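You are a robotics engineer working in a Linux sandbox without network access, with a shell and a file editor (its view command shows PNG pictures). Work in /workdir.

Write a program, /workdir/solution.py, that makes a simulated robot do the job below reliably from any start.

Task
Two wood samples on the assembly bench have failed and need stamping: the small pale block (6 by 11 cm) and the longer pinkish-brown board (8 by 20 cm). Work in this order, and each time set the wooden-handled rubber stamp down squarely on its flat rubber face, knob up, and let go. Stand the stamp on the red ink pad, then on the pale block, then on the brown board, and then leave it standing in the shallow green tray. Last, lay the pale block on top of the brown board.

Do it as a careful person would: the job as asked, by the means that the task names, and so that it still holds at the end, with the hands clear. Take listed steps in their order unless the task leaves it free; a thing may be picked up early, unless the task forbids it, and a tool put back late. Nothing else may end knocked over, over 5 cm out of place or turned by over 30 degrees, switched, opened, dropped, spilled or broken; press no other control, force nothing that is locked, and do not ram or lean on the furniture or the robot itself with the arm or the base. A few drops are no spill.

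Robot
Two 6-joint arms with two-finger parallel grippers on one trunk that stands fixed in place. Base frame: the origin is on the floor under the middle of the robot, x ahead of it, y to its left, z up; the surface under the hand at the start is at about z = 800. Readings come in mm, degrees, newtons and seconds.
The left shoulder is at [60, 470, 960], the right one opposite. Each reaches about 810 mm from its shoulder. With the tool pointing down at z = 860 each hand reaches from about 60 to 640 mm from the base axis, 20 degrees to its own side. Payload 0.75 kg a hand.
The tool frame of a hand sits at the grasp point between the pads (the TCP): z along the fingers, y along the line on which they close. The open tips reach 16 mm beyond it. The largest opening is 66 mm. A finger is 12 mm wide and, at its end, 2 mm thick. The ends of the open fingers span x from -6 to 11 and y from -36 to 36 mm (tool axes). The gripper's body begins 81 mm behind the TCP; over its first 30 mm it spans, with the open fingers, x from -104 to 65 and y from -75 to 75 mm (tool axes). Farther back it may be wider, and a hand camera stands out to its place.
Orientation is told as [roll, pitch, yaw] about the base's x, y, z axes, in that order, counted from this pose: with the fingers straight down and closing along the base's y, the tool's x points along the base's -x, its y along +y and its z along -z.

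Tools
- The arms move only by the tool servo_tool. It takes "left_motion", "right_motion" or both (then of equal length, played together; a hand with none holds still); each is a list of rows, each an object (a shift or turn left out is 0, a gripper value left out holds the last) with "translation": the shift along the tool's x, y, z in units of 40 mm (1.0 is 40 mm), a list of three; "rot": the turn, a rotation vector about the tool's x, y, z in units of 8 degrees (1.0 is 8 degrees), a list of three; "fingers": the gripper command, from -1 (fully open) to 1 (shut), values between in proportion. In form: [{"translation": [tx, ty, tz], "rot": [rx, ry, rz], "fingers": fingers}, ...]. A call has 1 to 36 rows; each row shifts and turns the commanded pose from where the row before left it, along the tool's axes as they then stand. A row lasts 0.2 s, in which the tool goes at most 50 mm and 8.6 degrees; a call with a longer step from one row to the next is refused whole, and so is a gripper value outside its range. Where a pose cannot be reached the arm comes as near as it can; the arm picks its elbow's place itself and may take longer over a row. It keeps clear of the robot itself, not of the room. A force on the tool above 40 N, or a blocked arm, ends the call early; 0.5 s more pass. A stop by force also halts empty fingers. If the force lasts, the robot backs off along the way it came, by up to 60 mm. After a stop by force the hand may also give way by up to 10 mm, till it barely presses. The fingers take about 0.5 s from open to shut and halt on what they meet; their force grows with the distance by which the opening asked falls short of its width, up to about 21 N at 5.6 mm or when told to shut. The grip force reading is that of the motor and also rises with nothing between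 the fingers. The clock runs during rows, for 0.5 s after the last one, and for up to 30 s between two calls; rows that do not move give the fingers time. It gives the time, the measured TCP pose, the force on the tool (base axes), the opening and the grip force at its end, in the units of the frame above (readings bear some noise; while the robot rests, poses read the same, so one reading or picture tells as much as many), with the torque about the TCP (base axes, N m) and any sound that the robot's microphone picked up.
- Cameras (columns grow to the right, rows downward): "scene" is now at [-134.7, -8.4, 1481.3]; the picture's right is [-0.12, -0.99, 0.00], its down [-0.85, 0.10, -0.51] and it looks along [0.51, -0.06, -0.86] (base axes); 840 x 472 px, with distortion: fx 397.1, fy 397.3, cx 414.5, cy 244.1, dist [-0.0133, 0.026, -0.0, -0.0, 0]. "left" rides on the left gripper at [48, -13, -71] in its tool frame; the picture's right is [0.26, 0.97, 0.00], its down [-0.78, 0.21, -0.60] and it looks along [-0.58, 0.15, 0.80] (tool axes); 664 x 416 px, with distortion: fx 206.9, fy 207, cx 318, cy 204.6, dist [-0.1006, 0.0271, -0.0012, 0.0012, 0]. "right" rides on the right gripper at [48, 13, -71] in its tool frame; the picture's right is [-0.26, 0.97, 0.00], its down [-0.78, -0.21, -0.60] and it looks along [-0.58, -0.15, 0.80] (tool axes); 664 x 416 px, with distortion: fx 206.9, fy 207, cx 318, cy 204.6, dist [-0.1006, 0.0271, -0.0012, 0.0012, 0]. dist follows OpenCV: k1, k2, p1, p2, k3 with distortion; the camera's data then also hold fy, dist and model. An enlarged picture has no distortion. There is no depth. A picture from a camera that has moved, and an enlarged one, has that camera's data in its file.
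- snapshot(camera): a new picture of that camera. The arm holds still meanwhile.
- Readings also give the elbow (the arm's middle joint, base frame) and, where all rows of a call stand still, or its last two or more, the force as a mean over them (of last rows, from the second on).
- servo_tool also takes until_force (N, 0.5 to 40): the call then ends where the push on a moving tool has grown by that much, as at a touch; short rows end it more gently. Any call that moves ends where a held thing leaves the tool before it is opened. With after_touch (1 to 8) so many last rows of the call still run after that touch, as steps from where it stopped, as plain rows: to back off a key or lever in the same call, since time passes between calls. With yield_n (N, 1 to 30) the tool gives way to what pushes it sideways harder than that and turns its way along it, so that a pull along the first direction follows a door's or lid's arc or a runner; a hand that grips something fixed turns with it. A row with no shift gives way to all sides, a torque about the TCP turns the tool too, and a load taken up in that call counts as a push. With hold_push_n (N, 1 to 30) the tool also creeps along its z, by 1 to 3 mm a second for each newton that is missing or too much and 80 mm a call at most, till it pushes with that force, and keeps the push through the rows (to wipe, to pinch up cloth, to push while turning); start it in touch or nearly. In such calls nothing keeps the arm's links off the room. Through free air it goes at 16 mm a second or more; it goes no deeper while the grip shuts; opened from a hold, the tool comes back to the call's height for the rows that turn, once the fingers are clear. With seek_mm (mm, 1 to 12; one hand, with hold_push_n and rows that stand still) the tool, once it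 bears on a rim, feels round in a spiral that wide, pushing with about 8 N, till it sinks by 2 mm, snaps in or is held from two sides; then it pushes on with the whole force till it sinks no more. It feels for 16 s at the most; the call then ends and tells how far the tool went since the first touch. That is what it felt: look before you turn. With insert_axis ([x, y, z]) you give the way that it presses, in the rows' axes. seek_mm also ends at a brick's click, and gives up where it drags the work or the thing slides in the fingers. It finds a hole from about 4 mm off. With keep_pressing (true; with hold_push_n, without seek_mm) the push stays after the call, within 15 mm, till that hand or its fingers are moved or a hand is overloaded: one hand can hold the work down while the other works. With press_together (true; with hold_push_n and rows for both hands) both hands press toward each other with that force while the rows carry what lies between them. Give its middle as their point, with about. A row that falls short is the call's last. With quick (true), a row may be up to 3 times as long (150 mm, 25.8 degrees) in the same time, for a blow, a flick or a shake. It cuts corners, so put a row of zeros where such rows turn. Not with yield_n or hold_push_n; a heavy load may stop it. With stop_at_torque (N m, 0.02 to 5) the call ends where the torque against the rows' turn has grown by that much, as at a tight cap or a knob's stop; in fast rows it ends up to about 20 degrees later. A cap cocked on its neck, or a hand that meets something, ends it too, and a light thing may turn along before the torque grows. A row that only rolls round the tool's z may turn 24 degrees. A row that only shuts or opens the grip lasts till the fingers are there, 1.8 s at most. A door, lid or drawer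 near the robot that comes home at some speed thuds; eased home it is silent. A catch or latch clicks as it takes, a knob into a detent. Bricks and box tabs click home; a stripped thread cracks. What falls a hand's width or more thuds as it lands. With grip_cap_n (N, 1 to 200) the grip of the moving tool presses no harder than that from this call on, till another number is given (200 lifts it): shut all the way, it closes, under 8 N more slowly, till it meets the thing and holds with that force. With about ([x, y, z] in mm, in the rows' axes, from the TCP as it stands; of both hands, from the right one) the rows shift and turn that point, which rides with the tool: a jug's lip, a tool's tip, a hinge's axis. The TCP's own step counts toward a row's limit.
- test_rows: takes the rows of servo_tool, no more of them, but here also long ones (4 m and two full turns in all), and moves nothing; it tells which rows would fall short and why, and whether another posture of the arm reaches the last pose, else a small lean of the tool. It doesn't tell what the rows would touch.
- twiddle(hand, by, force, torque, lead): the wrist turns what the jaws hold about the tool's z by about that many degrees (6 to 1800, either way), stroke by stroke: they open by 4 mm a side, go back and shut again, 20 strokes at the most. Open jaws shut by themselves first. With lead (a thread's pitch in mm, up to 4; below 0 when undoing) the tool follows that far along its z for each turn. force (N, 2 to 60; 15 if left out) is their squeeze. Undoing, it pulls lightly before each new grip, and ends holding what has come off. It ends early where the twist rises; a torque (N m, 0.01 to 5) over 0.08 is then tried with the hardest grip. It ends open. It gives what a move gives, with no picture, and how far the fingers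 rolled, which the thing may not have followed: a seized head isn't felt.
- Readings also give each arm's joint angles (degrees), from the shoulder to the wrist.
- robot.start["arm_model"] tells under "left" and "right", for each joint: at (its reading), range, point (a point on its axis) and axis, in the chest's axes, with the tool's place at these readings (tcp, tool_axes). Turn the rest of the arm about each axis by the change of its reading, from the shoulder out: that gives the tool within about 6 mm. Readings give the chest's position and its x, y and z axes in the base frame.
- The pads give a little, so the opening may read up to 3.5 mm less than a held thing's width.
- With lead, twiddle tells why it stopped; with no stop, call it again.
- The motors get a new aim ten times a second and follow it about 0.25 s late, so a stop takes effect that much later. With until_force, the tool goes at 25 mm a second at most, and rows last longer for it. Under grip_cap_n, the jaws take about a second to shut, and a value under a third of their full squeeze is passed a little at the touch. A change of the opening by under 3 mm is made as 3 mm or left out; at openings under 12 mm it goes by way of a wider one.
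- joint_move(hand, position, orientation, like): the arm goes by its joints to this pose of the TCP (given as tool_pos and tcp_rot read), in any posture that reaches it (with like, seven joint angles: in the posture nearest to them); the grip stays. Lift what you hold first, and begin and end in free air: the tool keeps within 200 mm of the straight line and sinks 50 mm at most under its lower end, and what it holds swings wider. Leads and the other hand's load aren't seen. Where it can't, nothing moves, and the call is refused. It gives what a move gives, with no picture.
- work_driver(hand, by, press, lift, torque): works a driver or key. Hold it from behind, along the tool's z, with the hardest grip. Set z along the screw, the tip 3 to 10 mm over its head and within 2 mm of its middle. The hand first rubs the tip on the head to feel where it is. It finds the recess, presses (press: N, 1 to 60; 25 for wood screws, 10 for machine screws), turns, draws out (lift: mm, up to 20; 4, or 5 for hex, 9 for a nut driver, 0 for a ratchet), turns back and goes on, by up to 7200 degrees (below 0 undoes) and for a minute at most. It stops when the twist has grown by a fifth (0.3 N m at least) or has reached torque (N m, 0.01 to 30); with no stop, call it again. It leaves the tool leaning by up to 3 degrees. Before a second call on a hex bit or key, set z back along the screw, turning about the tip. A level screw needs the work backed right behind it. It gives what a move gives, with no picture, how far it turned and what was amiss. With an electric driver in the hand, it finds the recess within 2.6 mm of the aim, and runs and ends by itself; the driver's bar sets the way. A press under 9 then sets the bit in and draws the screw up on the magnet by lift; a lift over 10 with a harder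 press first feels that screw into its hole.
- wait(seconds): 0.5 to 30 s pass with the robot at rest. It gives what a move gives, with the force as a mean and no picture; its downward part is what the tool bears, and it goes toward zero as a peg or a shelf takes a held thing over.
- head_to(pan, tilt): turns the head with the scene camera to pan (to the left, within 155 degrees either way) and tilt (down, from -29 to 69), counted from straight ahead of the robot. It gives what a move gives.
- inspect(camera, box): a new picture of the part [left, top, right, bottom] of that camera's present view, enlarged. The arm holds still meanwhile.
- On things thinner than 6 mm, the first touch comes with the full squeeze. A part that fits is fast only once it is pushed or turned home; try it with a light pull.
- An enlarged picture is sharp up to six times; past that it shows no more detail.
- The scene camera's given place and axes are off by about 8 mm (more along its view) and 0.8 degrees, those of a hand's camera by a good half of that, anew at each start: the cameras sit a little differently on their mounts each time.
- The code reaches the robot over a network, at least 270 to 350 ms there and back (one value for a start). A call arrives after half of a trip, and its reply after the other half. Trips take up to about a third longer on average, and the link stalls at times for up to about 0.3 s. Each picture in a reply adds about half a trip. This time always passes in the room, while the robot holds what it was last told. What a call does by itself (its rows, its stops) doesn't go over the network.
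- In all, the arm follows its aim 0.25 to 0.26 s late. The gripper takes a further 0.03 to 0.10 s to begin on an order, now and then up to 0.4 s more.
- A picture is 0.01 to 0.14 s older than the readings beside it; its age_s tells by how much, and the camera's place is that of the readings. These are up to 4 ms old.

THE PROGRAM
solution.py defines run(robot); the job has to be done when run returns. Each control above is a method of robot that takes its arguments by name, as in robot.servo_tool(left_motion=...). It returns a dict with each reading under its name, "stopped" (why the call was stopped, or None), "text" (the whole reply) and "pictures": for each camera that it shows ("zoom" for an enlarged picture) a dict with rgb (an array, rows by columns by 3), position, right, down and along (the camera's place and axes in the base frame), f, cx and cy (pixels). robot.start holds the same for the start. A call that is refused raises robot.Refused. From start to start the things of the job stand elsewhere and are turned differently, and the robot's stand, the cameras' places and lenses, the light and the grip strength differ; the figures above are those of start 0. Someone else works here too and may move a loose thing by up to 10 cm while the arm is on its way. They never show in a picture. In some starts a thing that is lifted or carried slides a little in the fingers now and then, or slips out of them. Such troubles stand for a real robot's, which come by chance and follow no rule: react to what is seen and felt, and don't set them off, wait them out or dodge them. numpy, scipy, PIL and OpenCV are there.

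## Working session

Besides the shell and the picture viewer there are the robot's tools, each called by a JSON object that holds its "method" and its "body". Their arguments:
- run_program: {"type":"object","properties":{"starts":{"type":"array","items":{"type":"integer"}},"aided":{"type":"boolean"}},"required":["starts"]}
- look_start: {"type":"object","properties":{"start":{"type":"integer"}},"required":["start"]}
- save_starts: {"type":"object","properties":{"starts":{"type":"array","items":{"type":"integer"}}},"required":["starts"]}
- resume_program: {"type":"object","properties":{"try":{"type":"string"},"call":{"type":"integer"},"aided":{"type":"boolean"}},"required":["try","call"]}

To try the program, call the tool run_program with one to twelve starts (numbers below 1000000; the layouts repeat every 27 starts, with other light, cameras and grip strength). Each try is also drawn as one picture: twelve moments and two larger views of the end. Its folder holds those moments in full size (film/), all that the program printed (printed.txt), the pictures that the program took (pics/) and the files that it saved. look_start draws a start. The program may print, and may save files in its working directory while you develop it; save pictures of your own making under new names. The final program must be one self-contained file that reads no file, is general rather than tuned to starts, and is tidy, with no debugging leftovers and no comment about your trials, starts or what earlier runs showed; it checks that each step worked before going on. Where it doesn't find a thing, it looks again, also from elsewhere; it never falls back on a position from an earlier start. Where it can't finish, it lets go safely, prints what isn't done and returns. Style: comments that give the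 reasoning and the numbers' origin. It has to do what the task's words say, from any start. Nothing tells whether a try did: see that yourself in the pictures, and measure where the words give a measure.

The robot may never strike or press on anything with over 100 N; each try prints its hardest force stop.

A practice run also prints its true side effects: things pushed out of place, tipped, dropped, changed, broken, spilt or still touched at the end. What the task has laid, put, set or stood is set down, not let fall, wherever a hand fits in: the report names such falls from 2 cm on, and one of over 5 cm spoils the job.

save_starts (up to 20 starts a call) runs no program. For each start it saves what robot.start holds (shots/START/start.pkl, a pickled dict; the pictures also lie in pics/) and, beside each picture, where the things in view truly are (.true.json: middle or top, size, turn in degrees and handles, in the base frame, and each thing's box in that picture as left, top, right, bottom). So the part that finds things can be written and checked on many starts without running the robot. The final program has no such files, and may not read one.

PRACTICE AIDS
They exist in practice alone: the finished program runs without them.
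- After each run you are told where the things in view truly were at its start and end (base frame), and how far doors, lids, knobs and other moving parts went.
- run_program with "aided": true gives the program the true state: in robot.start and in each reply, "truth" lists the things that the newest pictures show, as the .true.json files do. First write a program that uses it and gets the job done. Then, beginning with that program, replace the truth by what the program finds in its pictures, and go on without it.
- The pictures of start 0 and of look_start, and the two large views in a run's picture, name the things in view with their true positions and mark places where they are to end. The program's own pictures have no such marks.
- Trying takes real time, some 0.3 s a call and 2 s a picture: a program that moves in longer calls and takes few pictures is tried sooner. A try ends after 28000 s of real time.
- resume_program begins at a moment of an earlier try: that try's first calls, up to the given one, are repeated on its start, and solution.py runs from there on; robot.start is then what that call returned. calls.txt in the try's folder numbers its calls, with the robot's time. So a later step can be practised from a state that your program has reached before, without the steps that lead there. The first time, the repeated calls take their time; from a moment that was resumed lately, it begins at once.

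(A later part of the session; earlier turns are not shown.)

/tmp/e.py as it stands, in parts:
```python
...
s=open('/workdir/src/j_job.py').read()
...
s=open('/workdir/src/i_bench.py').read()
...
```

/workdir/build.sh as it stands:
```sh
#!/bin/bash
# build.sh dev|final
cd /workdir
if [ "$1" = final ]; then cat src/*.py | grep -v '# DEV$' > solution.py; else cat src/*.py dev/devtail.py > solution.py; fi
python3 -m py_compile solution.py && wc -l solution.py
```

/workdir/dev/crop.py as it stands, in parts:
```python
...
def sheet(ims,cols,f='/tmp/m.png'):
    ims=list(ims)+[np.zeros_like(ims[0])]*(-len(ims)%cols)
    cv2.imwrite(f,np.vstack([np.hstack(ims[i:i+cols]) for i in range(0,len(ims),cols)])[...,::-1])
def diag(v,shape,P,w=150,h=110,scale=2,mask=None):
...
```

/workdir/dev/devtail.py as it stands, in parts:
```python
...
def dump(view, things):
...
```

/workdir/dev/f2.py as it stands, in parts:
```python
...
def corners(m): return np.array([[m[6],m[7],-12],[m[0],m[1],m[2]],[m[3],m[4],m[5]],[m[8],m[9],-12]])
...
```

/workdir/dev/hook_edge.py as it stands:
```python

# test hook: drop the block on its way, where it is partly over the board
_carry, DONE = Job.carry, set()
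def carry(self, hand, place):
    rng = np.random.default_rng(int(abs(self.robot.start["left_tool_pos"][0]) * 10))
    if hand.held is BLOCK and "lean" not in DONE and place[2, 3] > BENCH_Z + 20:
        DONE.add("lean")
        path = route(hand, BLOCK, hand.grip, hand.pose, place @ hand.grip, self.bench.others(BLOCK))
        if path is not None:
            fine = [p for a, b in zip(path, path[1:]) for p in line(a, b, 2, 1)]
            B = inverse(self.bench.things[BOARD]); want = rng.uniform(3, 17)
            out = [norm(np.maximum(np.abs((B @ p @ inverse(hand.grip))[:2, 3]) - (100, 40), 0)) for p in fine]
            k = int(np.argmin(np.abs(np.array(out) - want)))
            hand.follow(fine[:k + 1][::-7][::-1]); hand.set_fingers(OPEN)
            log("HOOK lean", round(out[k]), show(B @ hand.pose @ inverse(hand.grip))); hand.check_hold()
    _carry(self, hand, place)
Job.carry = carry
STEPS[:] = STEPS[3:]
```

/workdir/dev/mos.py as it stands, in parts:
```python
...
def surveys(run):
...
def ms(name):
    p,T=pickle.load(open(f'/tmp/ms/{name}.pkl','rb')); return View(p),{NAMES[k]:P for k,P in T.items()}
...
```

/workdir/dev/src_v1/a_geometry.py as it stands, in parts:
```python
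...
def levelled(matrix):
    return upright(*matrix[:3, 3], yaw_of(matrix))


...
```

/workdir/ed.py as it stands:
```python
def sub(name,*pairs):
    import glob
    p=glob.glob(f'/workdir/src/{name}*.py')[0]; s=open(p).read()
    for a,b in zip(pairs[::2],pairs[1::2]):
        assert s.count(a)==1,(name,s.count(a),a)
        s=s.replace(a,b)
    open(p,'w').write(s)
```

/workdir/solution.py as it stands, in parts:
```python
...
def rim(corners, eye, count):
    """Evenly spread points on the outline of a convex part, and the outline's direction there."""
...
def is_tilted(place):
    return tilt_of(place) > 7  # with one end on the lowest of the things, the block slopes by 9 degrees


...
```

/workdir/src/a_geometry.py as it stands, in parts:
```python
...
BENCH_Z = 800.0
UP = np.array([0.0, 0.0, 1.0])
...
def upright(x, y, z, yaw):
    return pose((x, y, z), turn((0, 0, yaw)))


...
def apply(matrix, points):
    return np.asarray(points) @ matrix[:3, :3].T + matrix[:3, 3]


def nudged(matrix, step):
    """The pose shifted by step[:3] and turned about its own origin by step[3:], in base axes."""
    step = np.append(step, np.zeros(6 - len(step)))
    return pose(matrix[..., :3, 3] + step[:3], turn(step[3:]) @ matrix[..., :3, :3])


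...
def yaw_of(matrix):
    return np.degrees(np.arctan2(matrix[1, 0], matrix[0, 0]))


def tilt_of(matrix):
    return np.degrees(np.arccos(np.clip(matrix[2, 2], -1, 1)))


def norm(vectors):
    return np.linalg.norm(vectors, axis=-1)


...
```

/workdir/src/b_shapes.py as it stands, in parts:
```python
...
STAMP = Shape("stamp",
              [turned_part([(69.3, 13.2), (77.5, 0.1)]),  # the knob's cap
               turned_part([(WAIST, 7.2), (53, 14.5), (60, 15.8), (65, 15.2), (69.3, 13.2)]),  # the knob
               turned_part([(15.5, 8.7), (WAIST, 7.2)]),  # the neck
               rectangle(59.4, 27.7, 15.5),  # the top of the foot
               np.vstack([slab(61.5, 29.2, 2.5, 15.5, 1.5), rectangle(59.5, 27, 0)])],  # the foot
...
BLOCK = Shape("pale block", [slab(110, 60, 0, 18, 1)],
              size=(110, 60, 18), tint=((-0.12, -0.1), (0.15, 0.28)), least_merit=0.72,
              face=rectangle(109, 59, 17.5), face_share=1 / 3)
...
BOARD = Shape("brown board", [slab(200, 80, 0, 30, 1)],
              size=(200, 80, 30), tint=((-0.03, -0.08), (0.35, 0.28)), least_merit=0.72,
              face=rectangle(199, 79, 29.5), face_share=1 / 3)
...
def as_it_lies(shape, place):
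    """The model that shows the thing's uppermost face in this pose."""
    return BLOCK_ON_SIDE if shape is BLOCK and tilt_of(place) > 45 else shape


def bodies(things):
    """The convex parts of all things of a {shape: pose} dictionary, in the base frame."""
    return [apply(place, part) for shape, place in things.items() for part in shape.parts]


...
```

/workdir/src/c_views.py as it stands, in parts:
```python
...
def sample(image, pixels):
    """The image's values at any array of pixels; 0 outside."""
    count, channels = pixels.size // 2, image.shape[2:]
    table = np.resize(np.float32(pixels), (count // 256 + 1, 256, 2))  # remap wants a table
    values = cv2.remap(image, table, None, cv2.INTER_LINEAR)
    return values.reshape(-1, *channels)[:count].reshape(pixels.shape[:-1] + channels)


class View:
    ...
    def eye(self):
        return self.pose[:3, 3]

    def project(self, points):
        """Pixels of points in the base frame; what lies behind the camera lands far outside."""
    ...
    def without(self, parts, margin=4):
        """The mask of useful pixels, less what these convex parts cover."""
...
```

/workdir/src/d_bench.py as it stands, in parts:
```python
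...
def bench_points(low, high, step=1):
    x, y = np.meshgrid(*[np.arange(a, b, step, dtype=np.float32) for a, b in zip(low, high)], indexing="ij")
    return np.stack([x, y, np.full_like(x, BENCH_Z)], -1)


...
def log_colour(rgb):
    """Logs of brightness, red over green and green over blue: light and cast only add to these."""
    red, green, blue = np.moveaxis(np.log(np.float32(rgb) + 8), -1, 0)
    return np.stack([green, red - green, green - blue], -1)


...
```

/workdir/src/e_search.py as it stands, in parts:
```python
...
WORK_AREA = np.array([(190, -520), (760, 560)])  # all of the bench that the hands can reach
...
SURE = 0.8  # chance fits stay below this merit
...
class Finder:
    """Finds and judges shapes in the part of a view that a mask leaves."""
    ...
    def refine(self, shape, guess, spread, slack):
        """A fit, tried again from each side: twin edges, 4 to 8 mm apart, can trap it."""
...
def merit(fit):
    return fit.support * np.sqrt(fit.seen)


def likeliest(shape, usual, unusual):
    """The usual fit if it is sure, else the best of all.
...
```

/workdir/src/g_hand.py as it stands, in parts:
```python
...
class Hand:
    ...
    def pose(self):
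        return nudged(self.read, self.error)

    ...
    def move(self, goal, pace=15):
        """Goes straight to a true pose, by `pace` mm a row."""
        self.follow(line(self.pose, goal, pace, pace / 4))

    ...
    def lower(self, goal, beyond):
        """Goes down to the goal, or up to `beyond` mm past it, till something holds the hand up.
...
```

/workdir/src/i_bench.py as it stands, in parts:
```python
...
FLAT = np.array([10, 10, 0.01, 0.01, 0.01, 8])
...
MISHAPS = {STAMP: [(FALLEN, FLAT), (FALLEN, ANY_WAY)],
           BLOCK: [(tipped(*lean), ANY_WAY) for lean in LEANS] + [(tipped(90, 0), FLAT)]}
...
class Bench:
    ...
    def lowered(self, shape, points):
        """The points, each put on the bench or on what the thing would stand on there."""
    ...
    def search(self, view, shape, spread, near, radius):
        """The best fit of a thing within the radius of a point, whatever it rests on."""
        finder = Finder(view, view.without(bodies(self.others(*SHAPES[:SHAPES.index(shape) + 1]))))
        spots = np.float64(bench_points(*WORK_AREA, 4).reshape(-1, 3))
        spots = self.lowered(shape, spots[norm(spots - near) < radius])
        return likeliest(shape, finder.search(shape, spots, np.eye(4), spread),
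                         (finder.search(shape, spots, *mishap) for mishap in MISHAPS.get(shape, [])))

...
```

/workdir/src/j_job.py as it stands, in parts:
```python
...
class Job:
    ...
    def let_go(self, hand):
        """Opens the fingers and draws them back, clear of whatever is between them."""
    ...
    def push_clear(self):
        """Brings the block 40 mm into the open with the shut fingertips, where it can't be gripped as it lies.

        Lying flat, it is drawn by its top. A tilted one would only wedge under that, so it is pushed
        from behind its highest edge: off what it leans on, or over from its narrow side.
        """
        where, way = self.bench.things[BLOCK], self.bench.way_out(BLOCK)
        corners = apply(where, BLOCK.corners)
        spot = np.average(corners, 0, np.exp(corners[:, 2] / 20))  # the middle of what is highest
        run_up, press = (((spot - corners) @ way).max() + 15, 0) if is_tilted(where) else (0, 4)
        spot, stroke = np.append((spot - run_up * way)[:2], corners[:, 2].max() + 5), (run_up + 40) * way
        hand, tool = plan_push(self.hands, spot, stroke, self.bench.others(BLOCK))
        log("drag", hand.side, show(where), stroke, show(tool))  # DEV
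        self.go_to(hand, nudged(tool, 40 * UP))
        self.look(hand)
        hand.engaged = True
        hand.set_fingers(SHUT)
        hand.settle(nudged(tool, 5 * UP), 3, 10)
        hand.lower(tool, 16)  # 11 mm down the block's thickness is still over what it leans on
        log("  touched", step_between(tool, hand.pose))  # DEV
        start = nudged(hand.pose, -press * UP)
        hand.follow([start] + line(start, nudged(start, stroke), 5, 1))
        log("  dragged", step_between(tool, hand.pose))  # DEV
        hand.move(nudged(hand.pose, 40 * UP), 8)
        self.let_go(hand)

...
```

```bash
cd /workdir; for s in 4003 4011 4007 4008 4009 4010 4012; do echo "== $s"; sed -n '/HOOK/,$p' runs/025_start$s/log.txt | grep -E 'HOOK|survey (pale)|drag|touched|TROUBLE|plan|FORCE' | cut -c1-150; done
```

```text
== 4003
HOOK lean 13 (114.3 9.2 41.9 yaw -126.8 tilt 0.4)
TROUBLE the pale block isn't in the fingers
survey pale block (277.7 241.2 822.5 yaw 145.0 tilt 24.9) 0.89 1.00
drag left (277.7 241.2 822.5 yaw 145.0 tilt 24.9) [-3.6 83.1  0. ] (301.1 172.2 883.8 yaw 135.0 tilt 180.0)
  touched [ -1.5  -0.9 -15.7  -0.2   0.2  -0. ]
  dragged [ -5.6  82.  -17.1  -0.1   0.1  -0.1]
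survey pale block (275.5 254.4 822.5 yaw 150.6 tilt 24.9) 0.83 1.00
drag left (275.5 254.4 822.5 yaw 150.6 tilt 24.9) [-11.6  82.3   0. ] (305.3 187.7 883.8 yaw 135.0 tilt 180.0)
  touched [  0.4   0.7 -15.8  -0.3  -0.2   0. ]
  dragged [-10.1  82.  -16.2  -0.7  -0.3   0.3]
survey pale block (274.9 256.3 822.5 yaw 151.6 tilt 24.9) 0.84 1.00
drag left (274.9 256.3 822.5 yaw 151.6 tilt 24.9) [-13.1  82.1   0. ] (305.7 190.1 883.8 yaw 135.0 tilt 180.0)
  touched [ -0.3  -0.1 -16.4   0.1   0.3   0.2]
  dragged [-13.9  82.  -15.7  -0.2   0.    0.1]
survey pale block (274.5 256.7 822.5 yaw 151.8 tilt 24.9) 0.83 1.00
drag left (274.5 256.7 822.5 yaw 151.8 tilt 24.9) [-13.4  82.1   0. ] (305.7 190.7 883.8 yaw 135.0 tilt 180.0)
  touched [ -0.3  -0.2 -15.6  -0.3   0.2   0.1]
  dragged [-13.6  80.7 -14.3  -0.3  -0.1   0. ]
survey pale block (274.2 256.8 822.5 yaw 151.8 tilt 24.9) 0.83 1.00
drag left (274.2 256.8 822.5 yaw 151.8 tilt 24.9) [-13.4  82.1   0. ] (305.3 190.7 883.8 yaw 135.0 tilt 180.0)
  touched [ -1.7  -0.6 -17.    0.    0.1   0.2]
  dragged [-14.4  82.4 -17.6  -0.3   0.1   0.2]
survey pale block (274.4 257.0 822.5 yaw 151.9 tilt 24.9) 0.82 1.00
drag left (274.4 257.0 822.5 yaw 151.9 tilt 24.9) [-13.5  82.1   0. ] (305.6 191.0 883.8 yaw 135.0 tilt 180.0)
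  touched [  1.6   0.8 -16.7   0.    0.1  -0.2]
  dragged [-11.9  81.6 -14.7   0.1   0.5   0.1]
survey pale block (273.9 258.0 822.5 yaw 152.6 tilt 24.9) 0.83 1.00
drag left (273.9 258.0 822.5 yaw 152.6 tilt 24.9) [-14.6  81.9   0. ] (305.9 192.4 883.8 yaw 135.0 tilt 180.0)
  touched [ -0.7  -1.1 -15.4  -0.3   0.1   0.1]
  dragged [-14.4  79.7 -13.5  -0.1  -0.1   0.2]
== 4011
HOOK lean 16 (50.0 -56.9 45.9 yaw 5.3 tilt 0.4)
TROUBLE the pale block isn't in the fingers
survey pale block (328.7 52.2 804.1 yaw 106.0 tilt 19.5) 0.76 1.00
drag left (328.7 52.2 804.1 yaw 106.0 tilt 19.5) [73.9 33.4  0. ] (284.9 26.8 854.9 yaw 120.0 tilt 165.0)
  touched [ 1.3 -0.2 -5.   0.2 -0.2 -0.7]
  dragged [75.3 33.2 -4.5 -0.1 -0.1 -0.7]
survey pale block (328.7 52.2 804.1 yaw 106.0 tilt 19.5) 0.85 1.00
drag left (328.7 52.2 804.1 yaw 106.0 tilt 19.5) [73.9 33.4  0. ] (284.9 26.7 854.9 yaw 120.0 tilt 165.0)
  touched [ 0.6 -1.2 -4.9 -0.4 -0.1  0.2]
  dragged [73.7 31.2 -4.6 -0.3  0.2  0.2]
survey pale block (328.7 52.1 804.1 yaw 106.1 tilt 19.5) 0.86 1.00
drag left (328.7 52.1 804.1 yaw 106.1 tilt 19.5) [73.8 33.4  0. ] (284.9 26.7 854.9 yaw 120.0 tilt 165.0)
  touched [ 3.8 -0.8 -5.  -0.4 -0.8  0.5]
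  dragged [76.9 33.3 -6.3 -0.4 -0.9  0.7]
survey pale block (328.7 52.2 804.1 yaw 106.0 tilt 19.5) 0.86 1.00
drag left (328.7 52.2 804.1 yaw 106.0 tilt 19.5) [73.9 33.4  0. ] (284.9 26.7 854.9 yaw 120.0 tilt 165.0)
  touched [ 1.4 -3.1 -4.8 -1.1 -0.2 -0.3]
  dragged [74.1 30.3 -5.  -1.4 -0.4 -0. ]
survey pale block (328.7 52.1 804.1 yaw 106.0 tilt 19.5) 0.85 1.00
drag left (328.7 52.1 804.1 yaw 106.0 tilt 19.5) [73.9 33.4  0. ] (284.9 26.7 854.9 yaw 120.0 tilt 165.0)
  touched [ 1.2 -0.9 -5.2 -0.5  0.   0.2]
  dragged [74.9 32.2 -6.4 -0.3 -0.1  0.1]
survey pale block (328.7 52.2 804.1 yaw 105.9 tilt 19.5) 0.79 1.00
drag left (328.7 52.2 804.1 yaw 105.9 tilt 19.5) [73.9 33.2  0. ] (284.8 26.9 854.9 yaw 120.0 tilt 165.0)
  touched [ 0.6 -0.1 -5.  -0.  -0.4 -0.1]
  dragged [74.  33.1 -5.3  0.2 -0.1 -0.1]
survey pale block (328.7 52.2 804.1 yaw 105.9 tilt 19.5) 0.74 1.00
drag left (328.7 52.2 804.1 yaw 105.9 tilt 19.5) [73.9 33.2  0. ] (284.8 26.9 854.9 yaw 120.0 tilt 165.0)
  touched [-0.2 -2.9 -4.7 -0.6 -0.3 -0.1]
  dragged [73.4 31.2 -4.5 -0.6  0.  -0.2]
== 4007
HOOK lean 9 (22.2 -47.8 43.7 yaw 5.0 tilt 0.3)
TROUBLE the pale block isn't in the fingers
survey pale block (320.5 223.0 816.3 yaw 159.2 tilt 33.9) 0.89 0.98
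drag left (320.5 223.0 816.3 yaw 159.2 tilt 33.9) [24.6 65.1  0. ] (309.5 183.2 868.5 yaw 135.0 tilt 180.0)
  touched [  0.5   0.7 -16.    0.2  -0.   -0. ]
  dragged [ 24.4  66.2 -15.2   0.3  -0.3  -0.1]
survey pale block (325.3 236.1 800.0 yaw 159.0 tilt 0.0) 0.72 0.93
survey pale block (325.7 236.9 798.6 yaw 159.0 tilt 0.2) 0.97 1.00
drag left (325.7 236.9 798.6 yaw 159.0 tilt 0.2) [14.3 37.3  0. ] (326.1 232.8 837.9 yaw 90.0 tilt 180.0)
  touched [ -1.3   1.7 -17.2   0.2  -0.1  -0.2]
  dragged [ 11.9  38.2 -18.5   0.1  -0.5  -0. ]
survey pale block (391.2 291.3 800.0 yaw 150.9 tilt 0.0) 0.97 1.00
plan pale block brown board left 1.6 (392.5 290.7 820.7 yaw 150.9 tilt 170.0) (324.9 156.7 850.7 yaw 159.3 tilt 170.0)
survey pale block (325.1 154.8 830.0 yaw 158.8 tilt 0.0) 0.98 1.00
== 4008
HOOK lean 5 (22.5 -45.3 46.6 yaw -27.2 tilt 0.5)
TROUBLE the pale block isn't in the fingers
survey pale block (324.1 -83.7 818.9 yaw 153.3 tilt 25.7) 0.88 0.99
drag right (324.1 -83.7 818.9 yaw 153.3 tilt 25.7) [21.2 76.9  0. ] (319.6 -136.2 874.0 yaw -120.0 tilt 165.0)
  touched [  0.3   1.1 -16.5   0.2   0.4  -0.3]
  dragged [ 21.3  77.5 -17.5   0.3   0.2  -0.5]
survey pale block (334.0 -72.1 800.0 yaw 161.3 tilt 0.0) 0.90 0.88
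plan pale block brown board right 8.5 (336.9 -73.1 824.0 yaw 161.3 tilt 180.0) (335.0 -153.0 854.0 yaw 164.1 tilt 180.0)
TROUBLE the brown board isn't where it was
survey pale block (336.6 -72.1 800.0 yaw 161.3 tilt 0.0) 0.93 1.00
plan pale block brown board right 4.8 (332.3 -70.6 819.8 yaw -18.7 tilt 170.0) (334.3 -161.5 849.8 yaw 165.8 tilt 170.0)
survey pale block (330.0 -160.6 830.0 yaw -13.8 tilt 0.0) 0.94 1.00
== 4009
HOOK lean 9 (110.3 26.6 44.9 yaw -28.8 tilt 0.7)
TROUBLE the pale block isn't in the fingers
survey pale block (282.5 86.5 822.3 yaw 47.1 tilt 19.1) 0.89 1.00
drag left (282.5 86.5 822.3 yaw 47.1 tilt 19.1) [25.6 79.5  0. ] (252.9 16.2 880.3 yaw 120.0 tilt 180.0)
  touched [ -0.7  -0.4 -15.4  -0.1   0.1   0. ]
  dragged [ 24.8  79.1 -14.4   0.1   0.1   0. ]
survey pale block (289.9 102.7 819.5 yaw 47.1 tilt 16.1) 0.87 1.00
drag left (289.9 102.7 819.5 yaw 47.1 tilt 16.1) [28.2 82.5  0. ] (259.8 31.7 874.8 yaw 120.0 tilt 180.0)
  touched [  0.9  -1.1 -15.6  -0.2   0.1   0.2]
  dragged [ 29.2  82.4 -14.5  -0.1  -0.1   0.4]
survey pale block (298.7 117.7 800.0 yaw 47.8 tilt 0.0) 0.94 0.97
plan pale block brown board left 2.3 (297.8 116.7 820.7 yaw 47.8 tilt 170.0) (274.0 -46.8 850.7 yaw 74.0 tilt 170.0)
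survey pale block (273.8 -45.8 830.0 yaw 74.7 tilt 0.0) 0.98 1.00
== 4010
HOOK lean 13 (2.1 -52.6 45.8 yaw -166.8 tilt 0.3)
TROUBLE the pale block isn't in the fingers
survey pale block (340.9 -19.4 800.0 yaw -174.1 tilt 0.0) 0.97 0.94
plan pale block brown board right 5.9 (342.3 -19.2 825.7 yaw -174.1 tilt 170.0) (352.2 -101.2 855.7 yaw -179.6 tilt 170.0)
TROUBLE the brown board isn't where it was
survey pale block (342.8 -20.3 800.0 yaw -174.3 tilt 0.0) 0.98 1.00
plan pale block brown board right 7.5 (339.8 -20.6 824.0 yaw 5.7 tilt 180.0) (348.4 -106.6 854.0 yaw 2.0 tilt 180.0)
   FORCE [-13.0, -22.4, -5.7]
   FORCE [-13.6, -21.9, 0.3]
   FORCE [13.7, 21.2, -1.6]
   FORCE [15.0, 23.1, -2.5]
survey pale block (350.8 -103.9 830.0 yaw -177.3 tilt 0.0) 0.98 1.00
== 4012
HOOK lean 4 (52.8 43.5 49.0 yaw 9.6 tilt 0.4)
TROUBLE the pale block isn't in the fingers
survey pale block (341.4 243.2 821.4 yaw -167.0 tilt 35.6) 0.88 0.95
drag left (341.4 243.2 821.4 yaw -167.0 tilt 35.6) [-14.9  68.1   0. ] (352.4 202.4 874.4 yaw 150.0 tilt 180.0)
  touched [ -0.1  -0.2 -15.6  -0.2  -0.    0.2]
  dragged [-13.4  67.7 -13.6  -0.2  -0.1   0.3]
survey pale block (340.8 261.3 800.0 yaw 12.7 tilt 0.0) 0.98 0.88
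drag left (340.8 261.3 800.0 yaw 12.7 tilt 0.0) [-8.8 39.  -0. ] (343.7 258.4 839.0 yaw 135.0 tilt 180.0)
  touched [ 0.6 -0.5 -4.1  0.3 -0.5  0. ]
  dragged [-6.7 33.8 -4.  -0.4 -1.3 -0.4]
survey pale block (335.0 294.7 800.0 yaw 12.0 tilt 0.0) 0.98 0.91
plan pale block brown board left 2.0 (337.9 295.3 819.0 yaw -168.0 tilt 180.0) (312.8 177.3 849.0 yaw -167.0 tilt 180.0)
survey pale block (310.5 176.3 830.0 yaw 13.4 tilt 0.0) 0.90 1.00
```

```bash
cd /workdir; sed -n '/HOOK/,$p' runs/025_start4011/log.txt | grep -vE '^ +(move|lower|look)' | head -14; python3 - <<'EOF'
import sys
sys.argv=['x']
exec(open('/workdir/dev/mos.py').read())
S=surveys('025_start4011'); print(len(S))
for n in (2,3):
    v,T=S[n]
    pickle.dump((dict(rgb=v.rgb,position=v.eye,right=v.pose[:3,0],down=v.pose[:3,1],along=v.pose[:3,2],f=v.focal[0],cx=v.centre[0],cy=v.centre[1]),{s.name:P for s,P in T.items()}),open(f'/tmp/ms/f4011_{n}.pkl','wb'))
v,T=S[2]; print({str(k):P[:3,3] for k,P in T.items()})
b=Bench(None); b.things=dict(T); P=b.things.pop(BLOCK)
finder = Finder(v, v.without(bodies({STAMP:T[STAMP]})))
spots = np.float64(bench_points(*WORK_AREA, 4).reshape(-1, 3)); spots = b.lowered(BLOCK, spots[norm(spots - P[:3,3]) < 130])
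fits=[finder.search(BLOCK,spots,*m) for m in [(np.eye(4),FLAT)]+MISHAPS[BLOCK]]
print(' '.join('%.2f/%.0f/%.0f'%(merit(f),tilt_of(f.pose),apply(f.pose,BLOCK.corners)[:,2].min()-800) for f in fits))
f=likeliest(BLOCK,fits[0],fits[1:])
g=finder.refine(BLOCK,upright(335+T[BOARD][0,3]-283,47+T[BOARD][1,3]+31,800,-73),FLAT,4); print(g)
sheet([diag(v,BLOCK,x.pose,scale=2.5) for x in (fits[0],f,g)],2)
EOF
```

```text
HOOK lean 16 (50.0 -56.9 45.9 yaw 5.3 tilt 0.4)
TROUBLE the pale block isn't in the fingers
survey stamp (472.9 -181.8 804.0 yaw 134.4 tilt 0.0) 0.94 1.00
survey pale block (328.7 52.2 804.1 yaw 106.0 tilt 19.5) 0.76 1.00
survey brown board (274.7 -26.6 800.0 yaw 110.4 tilt 0.0) 0.92 1.00
survey ink pad (596.2 127.2 800.0 yaw 161.6 tilt 0.0) 0.97 1.00
survey green tray (469.9 -182.2 800.0 yaw 135.2 tilt 0.0) 0.71 1.00
  dump 13
room None -inf
drag left (328.7 52.2 804.1 yaw 106.0 tilt 19.5) [73.9 33.4  0. ] (284.9 26.8 854.9 yaw 120.0 tilt 165.0)
  touched [ 1.3 -0.2 -5.   0.2 -0.2 -0.7]
  dragged [75.3 33.2 -4.5 -0.1 -0.1 -0.7]
survey stamp (472.9 -181.8 804.0 yaw 134.4 tilt 0.0) 0.95 1.00
survey pale block (328.7 52.2 804.1 yaw 106.0 tilt 19.5) 0.85 1.00
9
{'stamp': array([ 472.9, -181.8,  804. ]), 'pale block': array([328.7,  52.2, 804.1]), 'brown board': array([274.7, -26.6, 800. ]), 'ink pad': array([596.2, 127.2, 800. ]), 'green tray': array([ 469.9, -182.2,  800. ])}
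0.46/0/30 0.85/19/-10 0.76/1/3 0.85/19/-9 0.86/20/-8 0.85/19/-9 0.55/38/-8 0.51/60/-9 0.72/89/-1 0.69/90/-0
Fit(pose=array([[  0.31,   0.95,   0.  , 328.78],
       [ -0.95,   0.31,   0.  ,  52.17],
       [  0.  ,  -0.  ,   1.  , 800.  ],
       [  0.  ,   0.  ,   0.  ,   1.  ]]), support=np.float64(0.7468354430379747), seen=np.float64(0.9875))
```

View /tmp/m.png

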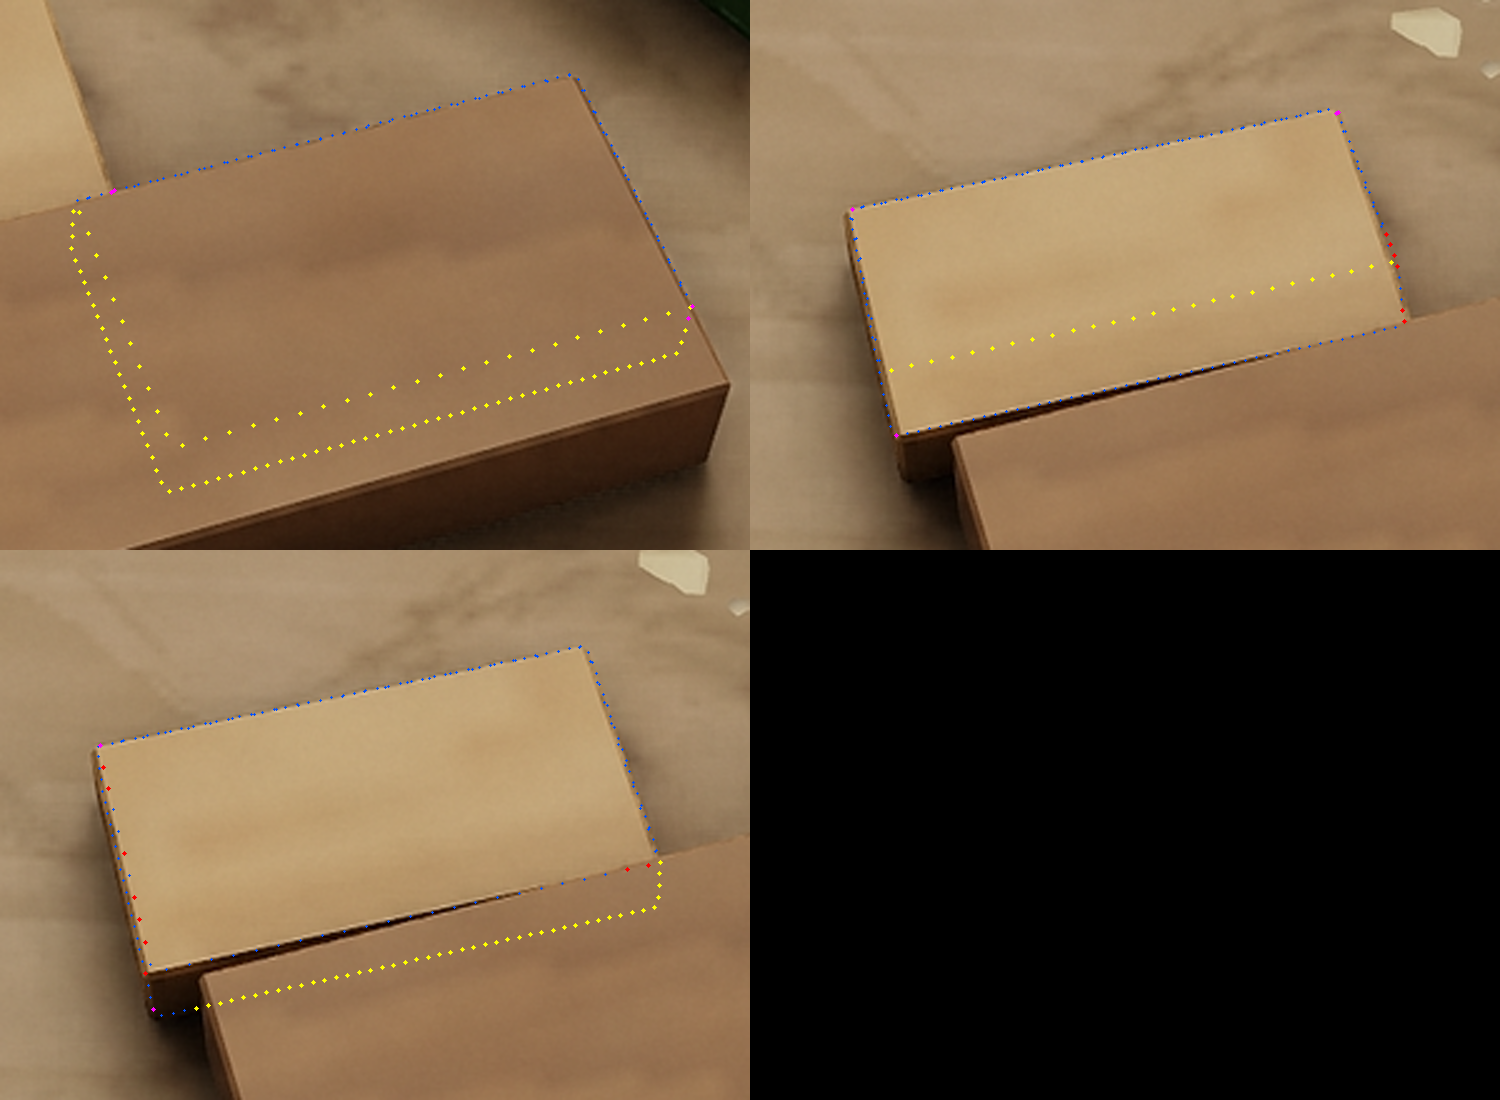

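```bash
cd /workdir; python3 - <<'EOF'
import sys
sys.argv=['x']
exec(open('/workdir/dev/mos.py').read())
v,T=ms('f4011_2')
b=Bench(None); b.things=dict(T); P=b.things.pop(BLOCK)
finder = Finder(v, v.without(bodies({STAMP:T[STAMP]})))
spots = np.float64(bench_points(*WORK_AREA, 4).reshape(-1, 3)); spots = b.lowered(BLOCK, spots[norm(spots - P[:3,3]) < 130])
_f=Finder.fit
def fit(self,shape,guess,spread,slack):
    r=_f(self,shape,guess,spread,slack); print(guess[:3,3],round(yaw_of(guess)),'->',r.pose[:3,3],round(yaw_of(r.pose)),round(r.support,2),round(r.seen,2)); return r
Finder.fit=fit
finder.search(BLOCK,spots,np.eye(4),FLAT)
pts=apply(upright(329,52,800,107),BLOCK.swatch); print((log_colour(sample(finder.smooth,v.project(pts)))-finder.bench_colour)[:,1:].T)
EOF
```

```text
[334.  56. 800.] 111 -> [338.    55.39 800.  ] 110 0.4 1.0
[282. -60. 830.] 111 -> [287.28 -61.76 830.  ] 110 0.46 1.0
[226.  36. 830.] 14 -> [226.74  34.04 830.  ] 18 0.5 0.76
[218. 120. 800.] 92 -> [213.51 118.32 800.  ] 91 0.27 0.98
[374. -52. 800.] 115 -> [377.54 -50.88 800.  ] 110 0.32 0.96
[334.  56. 800.] 129 -> [333.96  56.77 800.  ] 130 0.08 0.98
[226.  48. 830.] 5 -> [225.77  49.47 830.  ] 1 0.16 0.84
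[426. -24. 800.] 51 -> [423.07 -27.26 800.  ] 54 0.13 1.0
[434. -16. 800.] 55 -> [431.3  -18.35 800.  ] 51 0.12 1.0
[214.  -8. 800.] 88 -> [215.16  -9.18 800.  ] 91 0.24 0.79
[254.  56. 830.] 32 -> [255.61  54.71 830.  ] 33 0.1 0.93
[426.  20. 800.] 129 -> [424.7   19.96 800.  ] 136 0.2 1.0
[287.28 -61.76 830.  ] 110 -> [287.28 -61.76 830.  ] 110 0.46 1.0
[285.89 -58.01 830.  ] 110 -> [287.28 -61.76 830.  ] 110 0.46 1.0
[283.53 -63.14 830.  ] 110 -> [284.57 -62.77 830.  ] 110 0.15 1.0
[288.67 -65.51 830.  ] 110 -> [288.59 -65.3  830.  ] 110 0.3 1.0
[291.03 -60.37 830.  ] 110 -> [290.71 -60.49 830.  ] 110 0.13 1.0
[284.51 -54.25 830.  ] 110 -> [284.83 -55.17 830.  ] 110 0.3 1.0
[279.78 -64.53 830.  ] 110 -> [278.54 -65.02 830.  ] 110 0.36 1.0
[290.05 -69.26 830.  ] 110 -> [289.93 -68.91 830.  ] 110 0.29 1.0
[294.78 -58.98 830.  ] 110 -> [293.87 -59.31 830.  ] 110 0.13 1.0
[285.89 -58.01 830.  ] 110 -> [287.28 -61.76 830.  ] 110 0.46 1.0
[283.53 -63.14 830.  ] 110 -> [284.57 -62.77 830.  ] 110 0.15 1.0
[288.67 -65.51 830.  ] 110 -> [288.59 -65.3  830.  ] 110 0.3 1.0
[291.03 -60.37 830.  ] 110 -> [290.71 -60.49 830.  ] 110 0.13 1.0
[[-0.    0.   -0.02 -0.02  0.01 -0.02 -0.01 -0.01 -0.01  0.02 -0.02 -0.03 -0.01 -0.01  0.02 -0.02 -0.03  0.   -0.01  0.03 -0.01 -0.02  0.01 -0.01  0.03]
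 [ 0.03  0.04  0.02  0.02  0.04  0.01  0.04  0.03  0.02  0.05  0.02  0.02  0.04  0.04  0.05  0.01  0.02  0.04  0.02  0.05  0.03  0.02  0.05  0.04  0.07]]
```

```bash
cd /workdir; cat > /tmp/e.py <<'EOF'
from ed import sub
sub('i_', '''        return likeliest(shape, finder.search(shape, spots, np.eye(4), spread),
                         (finder.search(shape, spots, *mishap) for mishap in MISHAPS.get(shape, [])))
''', '''        usual = finder.search(shape, spots, np.eye(4), spread)
        if merit(usual) >= SURE or shape not in MISHAPS:
            return usual
        unusual = [finder.search(shape, spots, *mishap) for mishap in MISHAPS[shape]]
        # Partly hidden behind another, a thing that rests flat can pass for a tilted one.
        flat = [self.fit(view, shape, levelled(fit.pose), spread) for fit in [usual] + unusual]
        return likeliest(shape, max([usual] + flat, key=merit), unusual)
''', '''            guess = upright(*self.lowered(shape, guess[None, :3, 3])[0], yaw_of(guess))
''', '''            guess = levelled(pose(self.lowered(shape, guess[None, :3, 3])[0], guess[:3, :3]))
''' if False else '''            guess = upright(*self.lowered(shape, guess[None, :3, 3])[0], yaw_of(guess))
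''')
sub('a_', '''def norm(vectors):
''', '''def levelled(matrix):
    return upright(*matrix[:3, 3], yaw_of(matrix))


def norm(vectors):
''')
sub('j_', '''        spot, stroke = np.append((spot - run_up * way)[:2], corners[:, 2].max() + 5), (run_up + 40) * way
''', '''        # It ends 5 mm over the board and the tray's rim at most, and 11 mm under the block's top at least.
        spot[2] = min(BENCH_Z + 35, corners[:, 2].max() - 11) + 16
        spot, stroke = spot - run_up * way, (run_up + 40) * way
''', '''        hand.lower(tool, 16)  # 11 mm down the block's thickness is still over what it leans on
''', '''        hand.lower(tool, 16)
''', '''        hand.move(nudged(hand.pose, 40 * UP), 8)
        self.let_go(hand)
''', '''        hand.move(nudged(hand.pose, 40 * UP), 8)
        self.let_go(hand)
        self.bench.things[BLOCK] = levelled(nudged(where, 40 * way))
''')
print("ok")
EOF
PYTHONPATH=/workdir python3 /tmp/e.py; python3 - <<'EOF'
import sys
sys.argv=['x']
exec(open('/workdir/dev/mos.py').read())
for run in ('025_start4003','025_start4007','025_start4009','025_start4012','024_start4008','024_start4007'):
    S=surveys(run)
    for n in (2,3):
        v,T=S[n]
        pickle.dump((dict(rgb=v.rgb,position=v.eye,right=v.pose[:3,0],down=v.pose[:3,1],along=v.pose[:3,2],f=v.focal[0],cx=v.centre[0],cy=v.centre[1]),{s.name:P for s,P in T.items()}),open(f'/tmp/ms/g{run[2]}{run[-2:]}_{n}.pkl','wb'))
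EOF
cat > /tmp/b4.py <<'EOF'
exec(open('/workdir/dev/mos.py').read())
from multiprocessing import Pool
def one(name):
    v,T=ms(name); b=Bench(None); b.things=dict(T); P=b.things.pop(BLOCK); t=time.time()
    f=b.search(v,BLOCK,FLAT,P[:3,3],130); print(name,'%.0fs'%(time.time()-t),f.pose[:3,3],'tilt %.0f %.2f %.2f'%(tilt_of(f.pose),f.support,f.seen),flush=True)
    return diag(v,as_it_lies(BLOCK,f.pose),f.pose,w=125,h=100,scale=1.2)
cv2.setNumThreads(1)
with Pool(os.cpu_count()) as p: ims=p.map(one,sys.argv[2:],1)
sheet(ims,6,sys.argv[1])
EOF
nproc; OMP_NUM_THREADS=1 timeout 570 python3 /tmp/b4.py /tmp/m.png $(cd /tmp/ms; ls e40* f40* g* | sed 's/.pkl//')
```

```text
ok
2
e4001 1s [291.87 100.31 800.  ] tilt 0 0.93 0.86
e4002 1s [365.71 142.45 800.  ] tilt 0 0.97 0.89
e4003 17s [279.62 253.53 822.08] tilt 23 0.89 0.96
e4004 17s [336.36  76.5  800.  ] tilt 0 0.98 0.72
e4005 1s [319.96 200.32 800.  ] tilt 0 0.96 0.76
e4008 17s [340.26 -87.79 819.18] tilt 24 0.87 0.99
e4007 19s [320.89 224.54 830.  ] tilt 90 0.87 0.95
e4009 17s [272.94 101.45 815.77] tilt 29 0.87 1.00
e4010 18s [338.09 -13.55 830.  ] tilt 90 0.88 1.00
f4011_2 19s [328.75  52.11 800.  ] tilt 0 0.97 0.67
g407_2 1s [305.78 394.29 800.  ] tilt 0 0.99 1.00
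f4011_3 19s [328.73  52.16 800.  ] tilt 0 0.97 0.66
g408_2 1s [280.14  91.48 800.  ] tilt 0 0.99 1.00
g407_3 19s [308.52 231.24 850.77] tilt 83 0.80 1.00
g408_3 19s [324.86 -83.56 819.28] tilt 26 0.89 1.00
g503_2 16s [278.09 241.53 822.93] tilt 25 0.89 1.00
g503_3 16s [284.52 260.74 808.11] tilt 19 0.83 1.00
g507_2 20s [320.78 223.25 816.45] tilt 34 0.89 0.98
g507_3 20s [325.69 236.41 800.  ] tilt 0 0.99 0.55
g509_2 19s [282.34  87.01 822.25] tilt 19 0.89 1.00
g509_3 18s [290.16 103.37 818.74] tilt 16 0.88 1.00
g512_2 1s [442.04 357.89 800.  ] tilt 0 0.97 1.00
g512_3 19s [340.72 242.94 821.31] tilt 36 0.88 0.95
```

View /tmp/m.png

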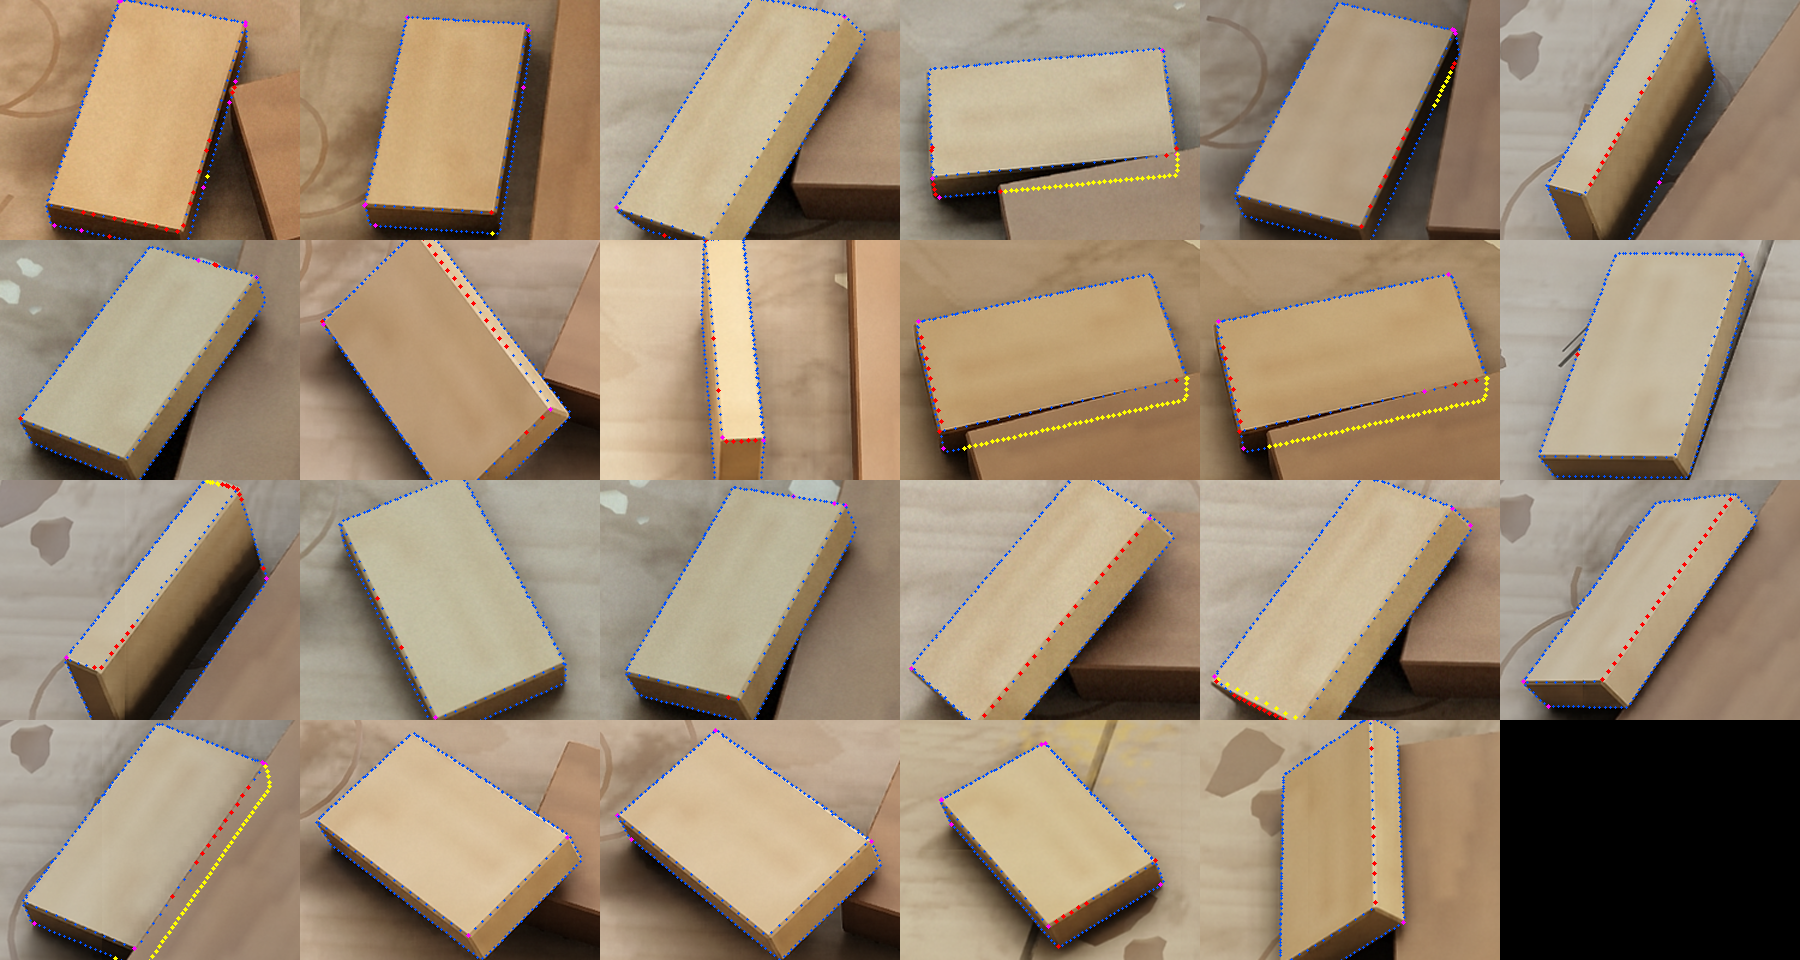

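```bash
cd /workdir; cat > /tmp/e.py <<'EOF'
from ed import sub
s=open('/workdir/src/j_job.py').read()
old=s[s.index('        spot = np.average(corners'):s.index('        hand, tool = plan_push')]
sub('j_', old, '''        spot = np.average(corners, 0, np.exp(corners[:, 2] / 20))  # the middle of what is highest
        run_up, press = (((spot - corners) @ way).max() + 20, 0) if is_tilted(where) else (0, 4)
        # The tips feel their way down the last 16 mm, to well under the block's top, but no
        # lower than it takes: 5 mm over the board and the tray's rim.
        spot[2] = min(corners[:, 2].max() - 11, BENCH_Z + 35) + 16
        spot, stroke = spot - run_up * way, (run_up + 40) * way
''')
print("ok")
EOF
PYTHONPATH=/workdir python3 /tmp/e.py; ./build.sh dev; cat dev/hook_edge.py >> solution.py; python3 -m py_compile solution.py && echo ok
```

```text
ok
1634 solution.py
ok
```

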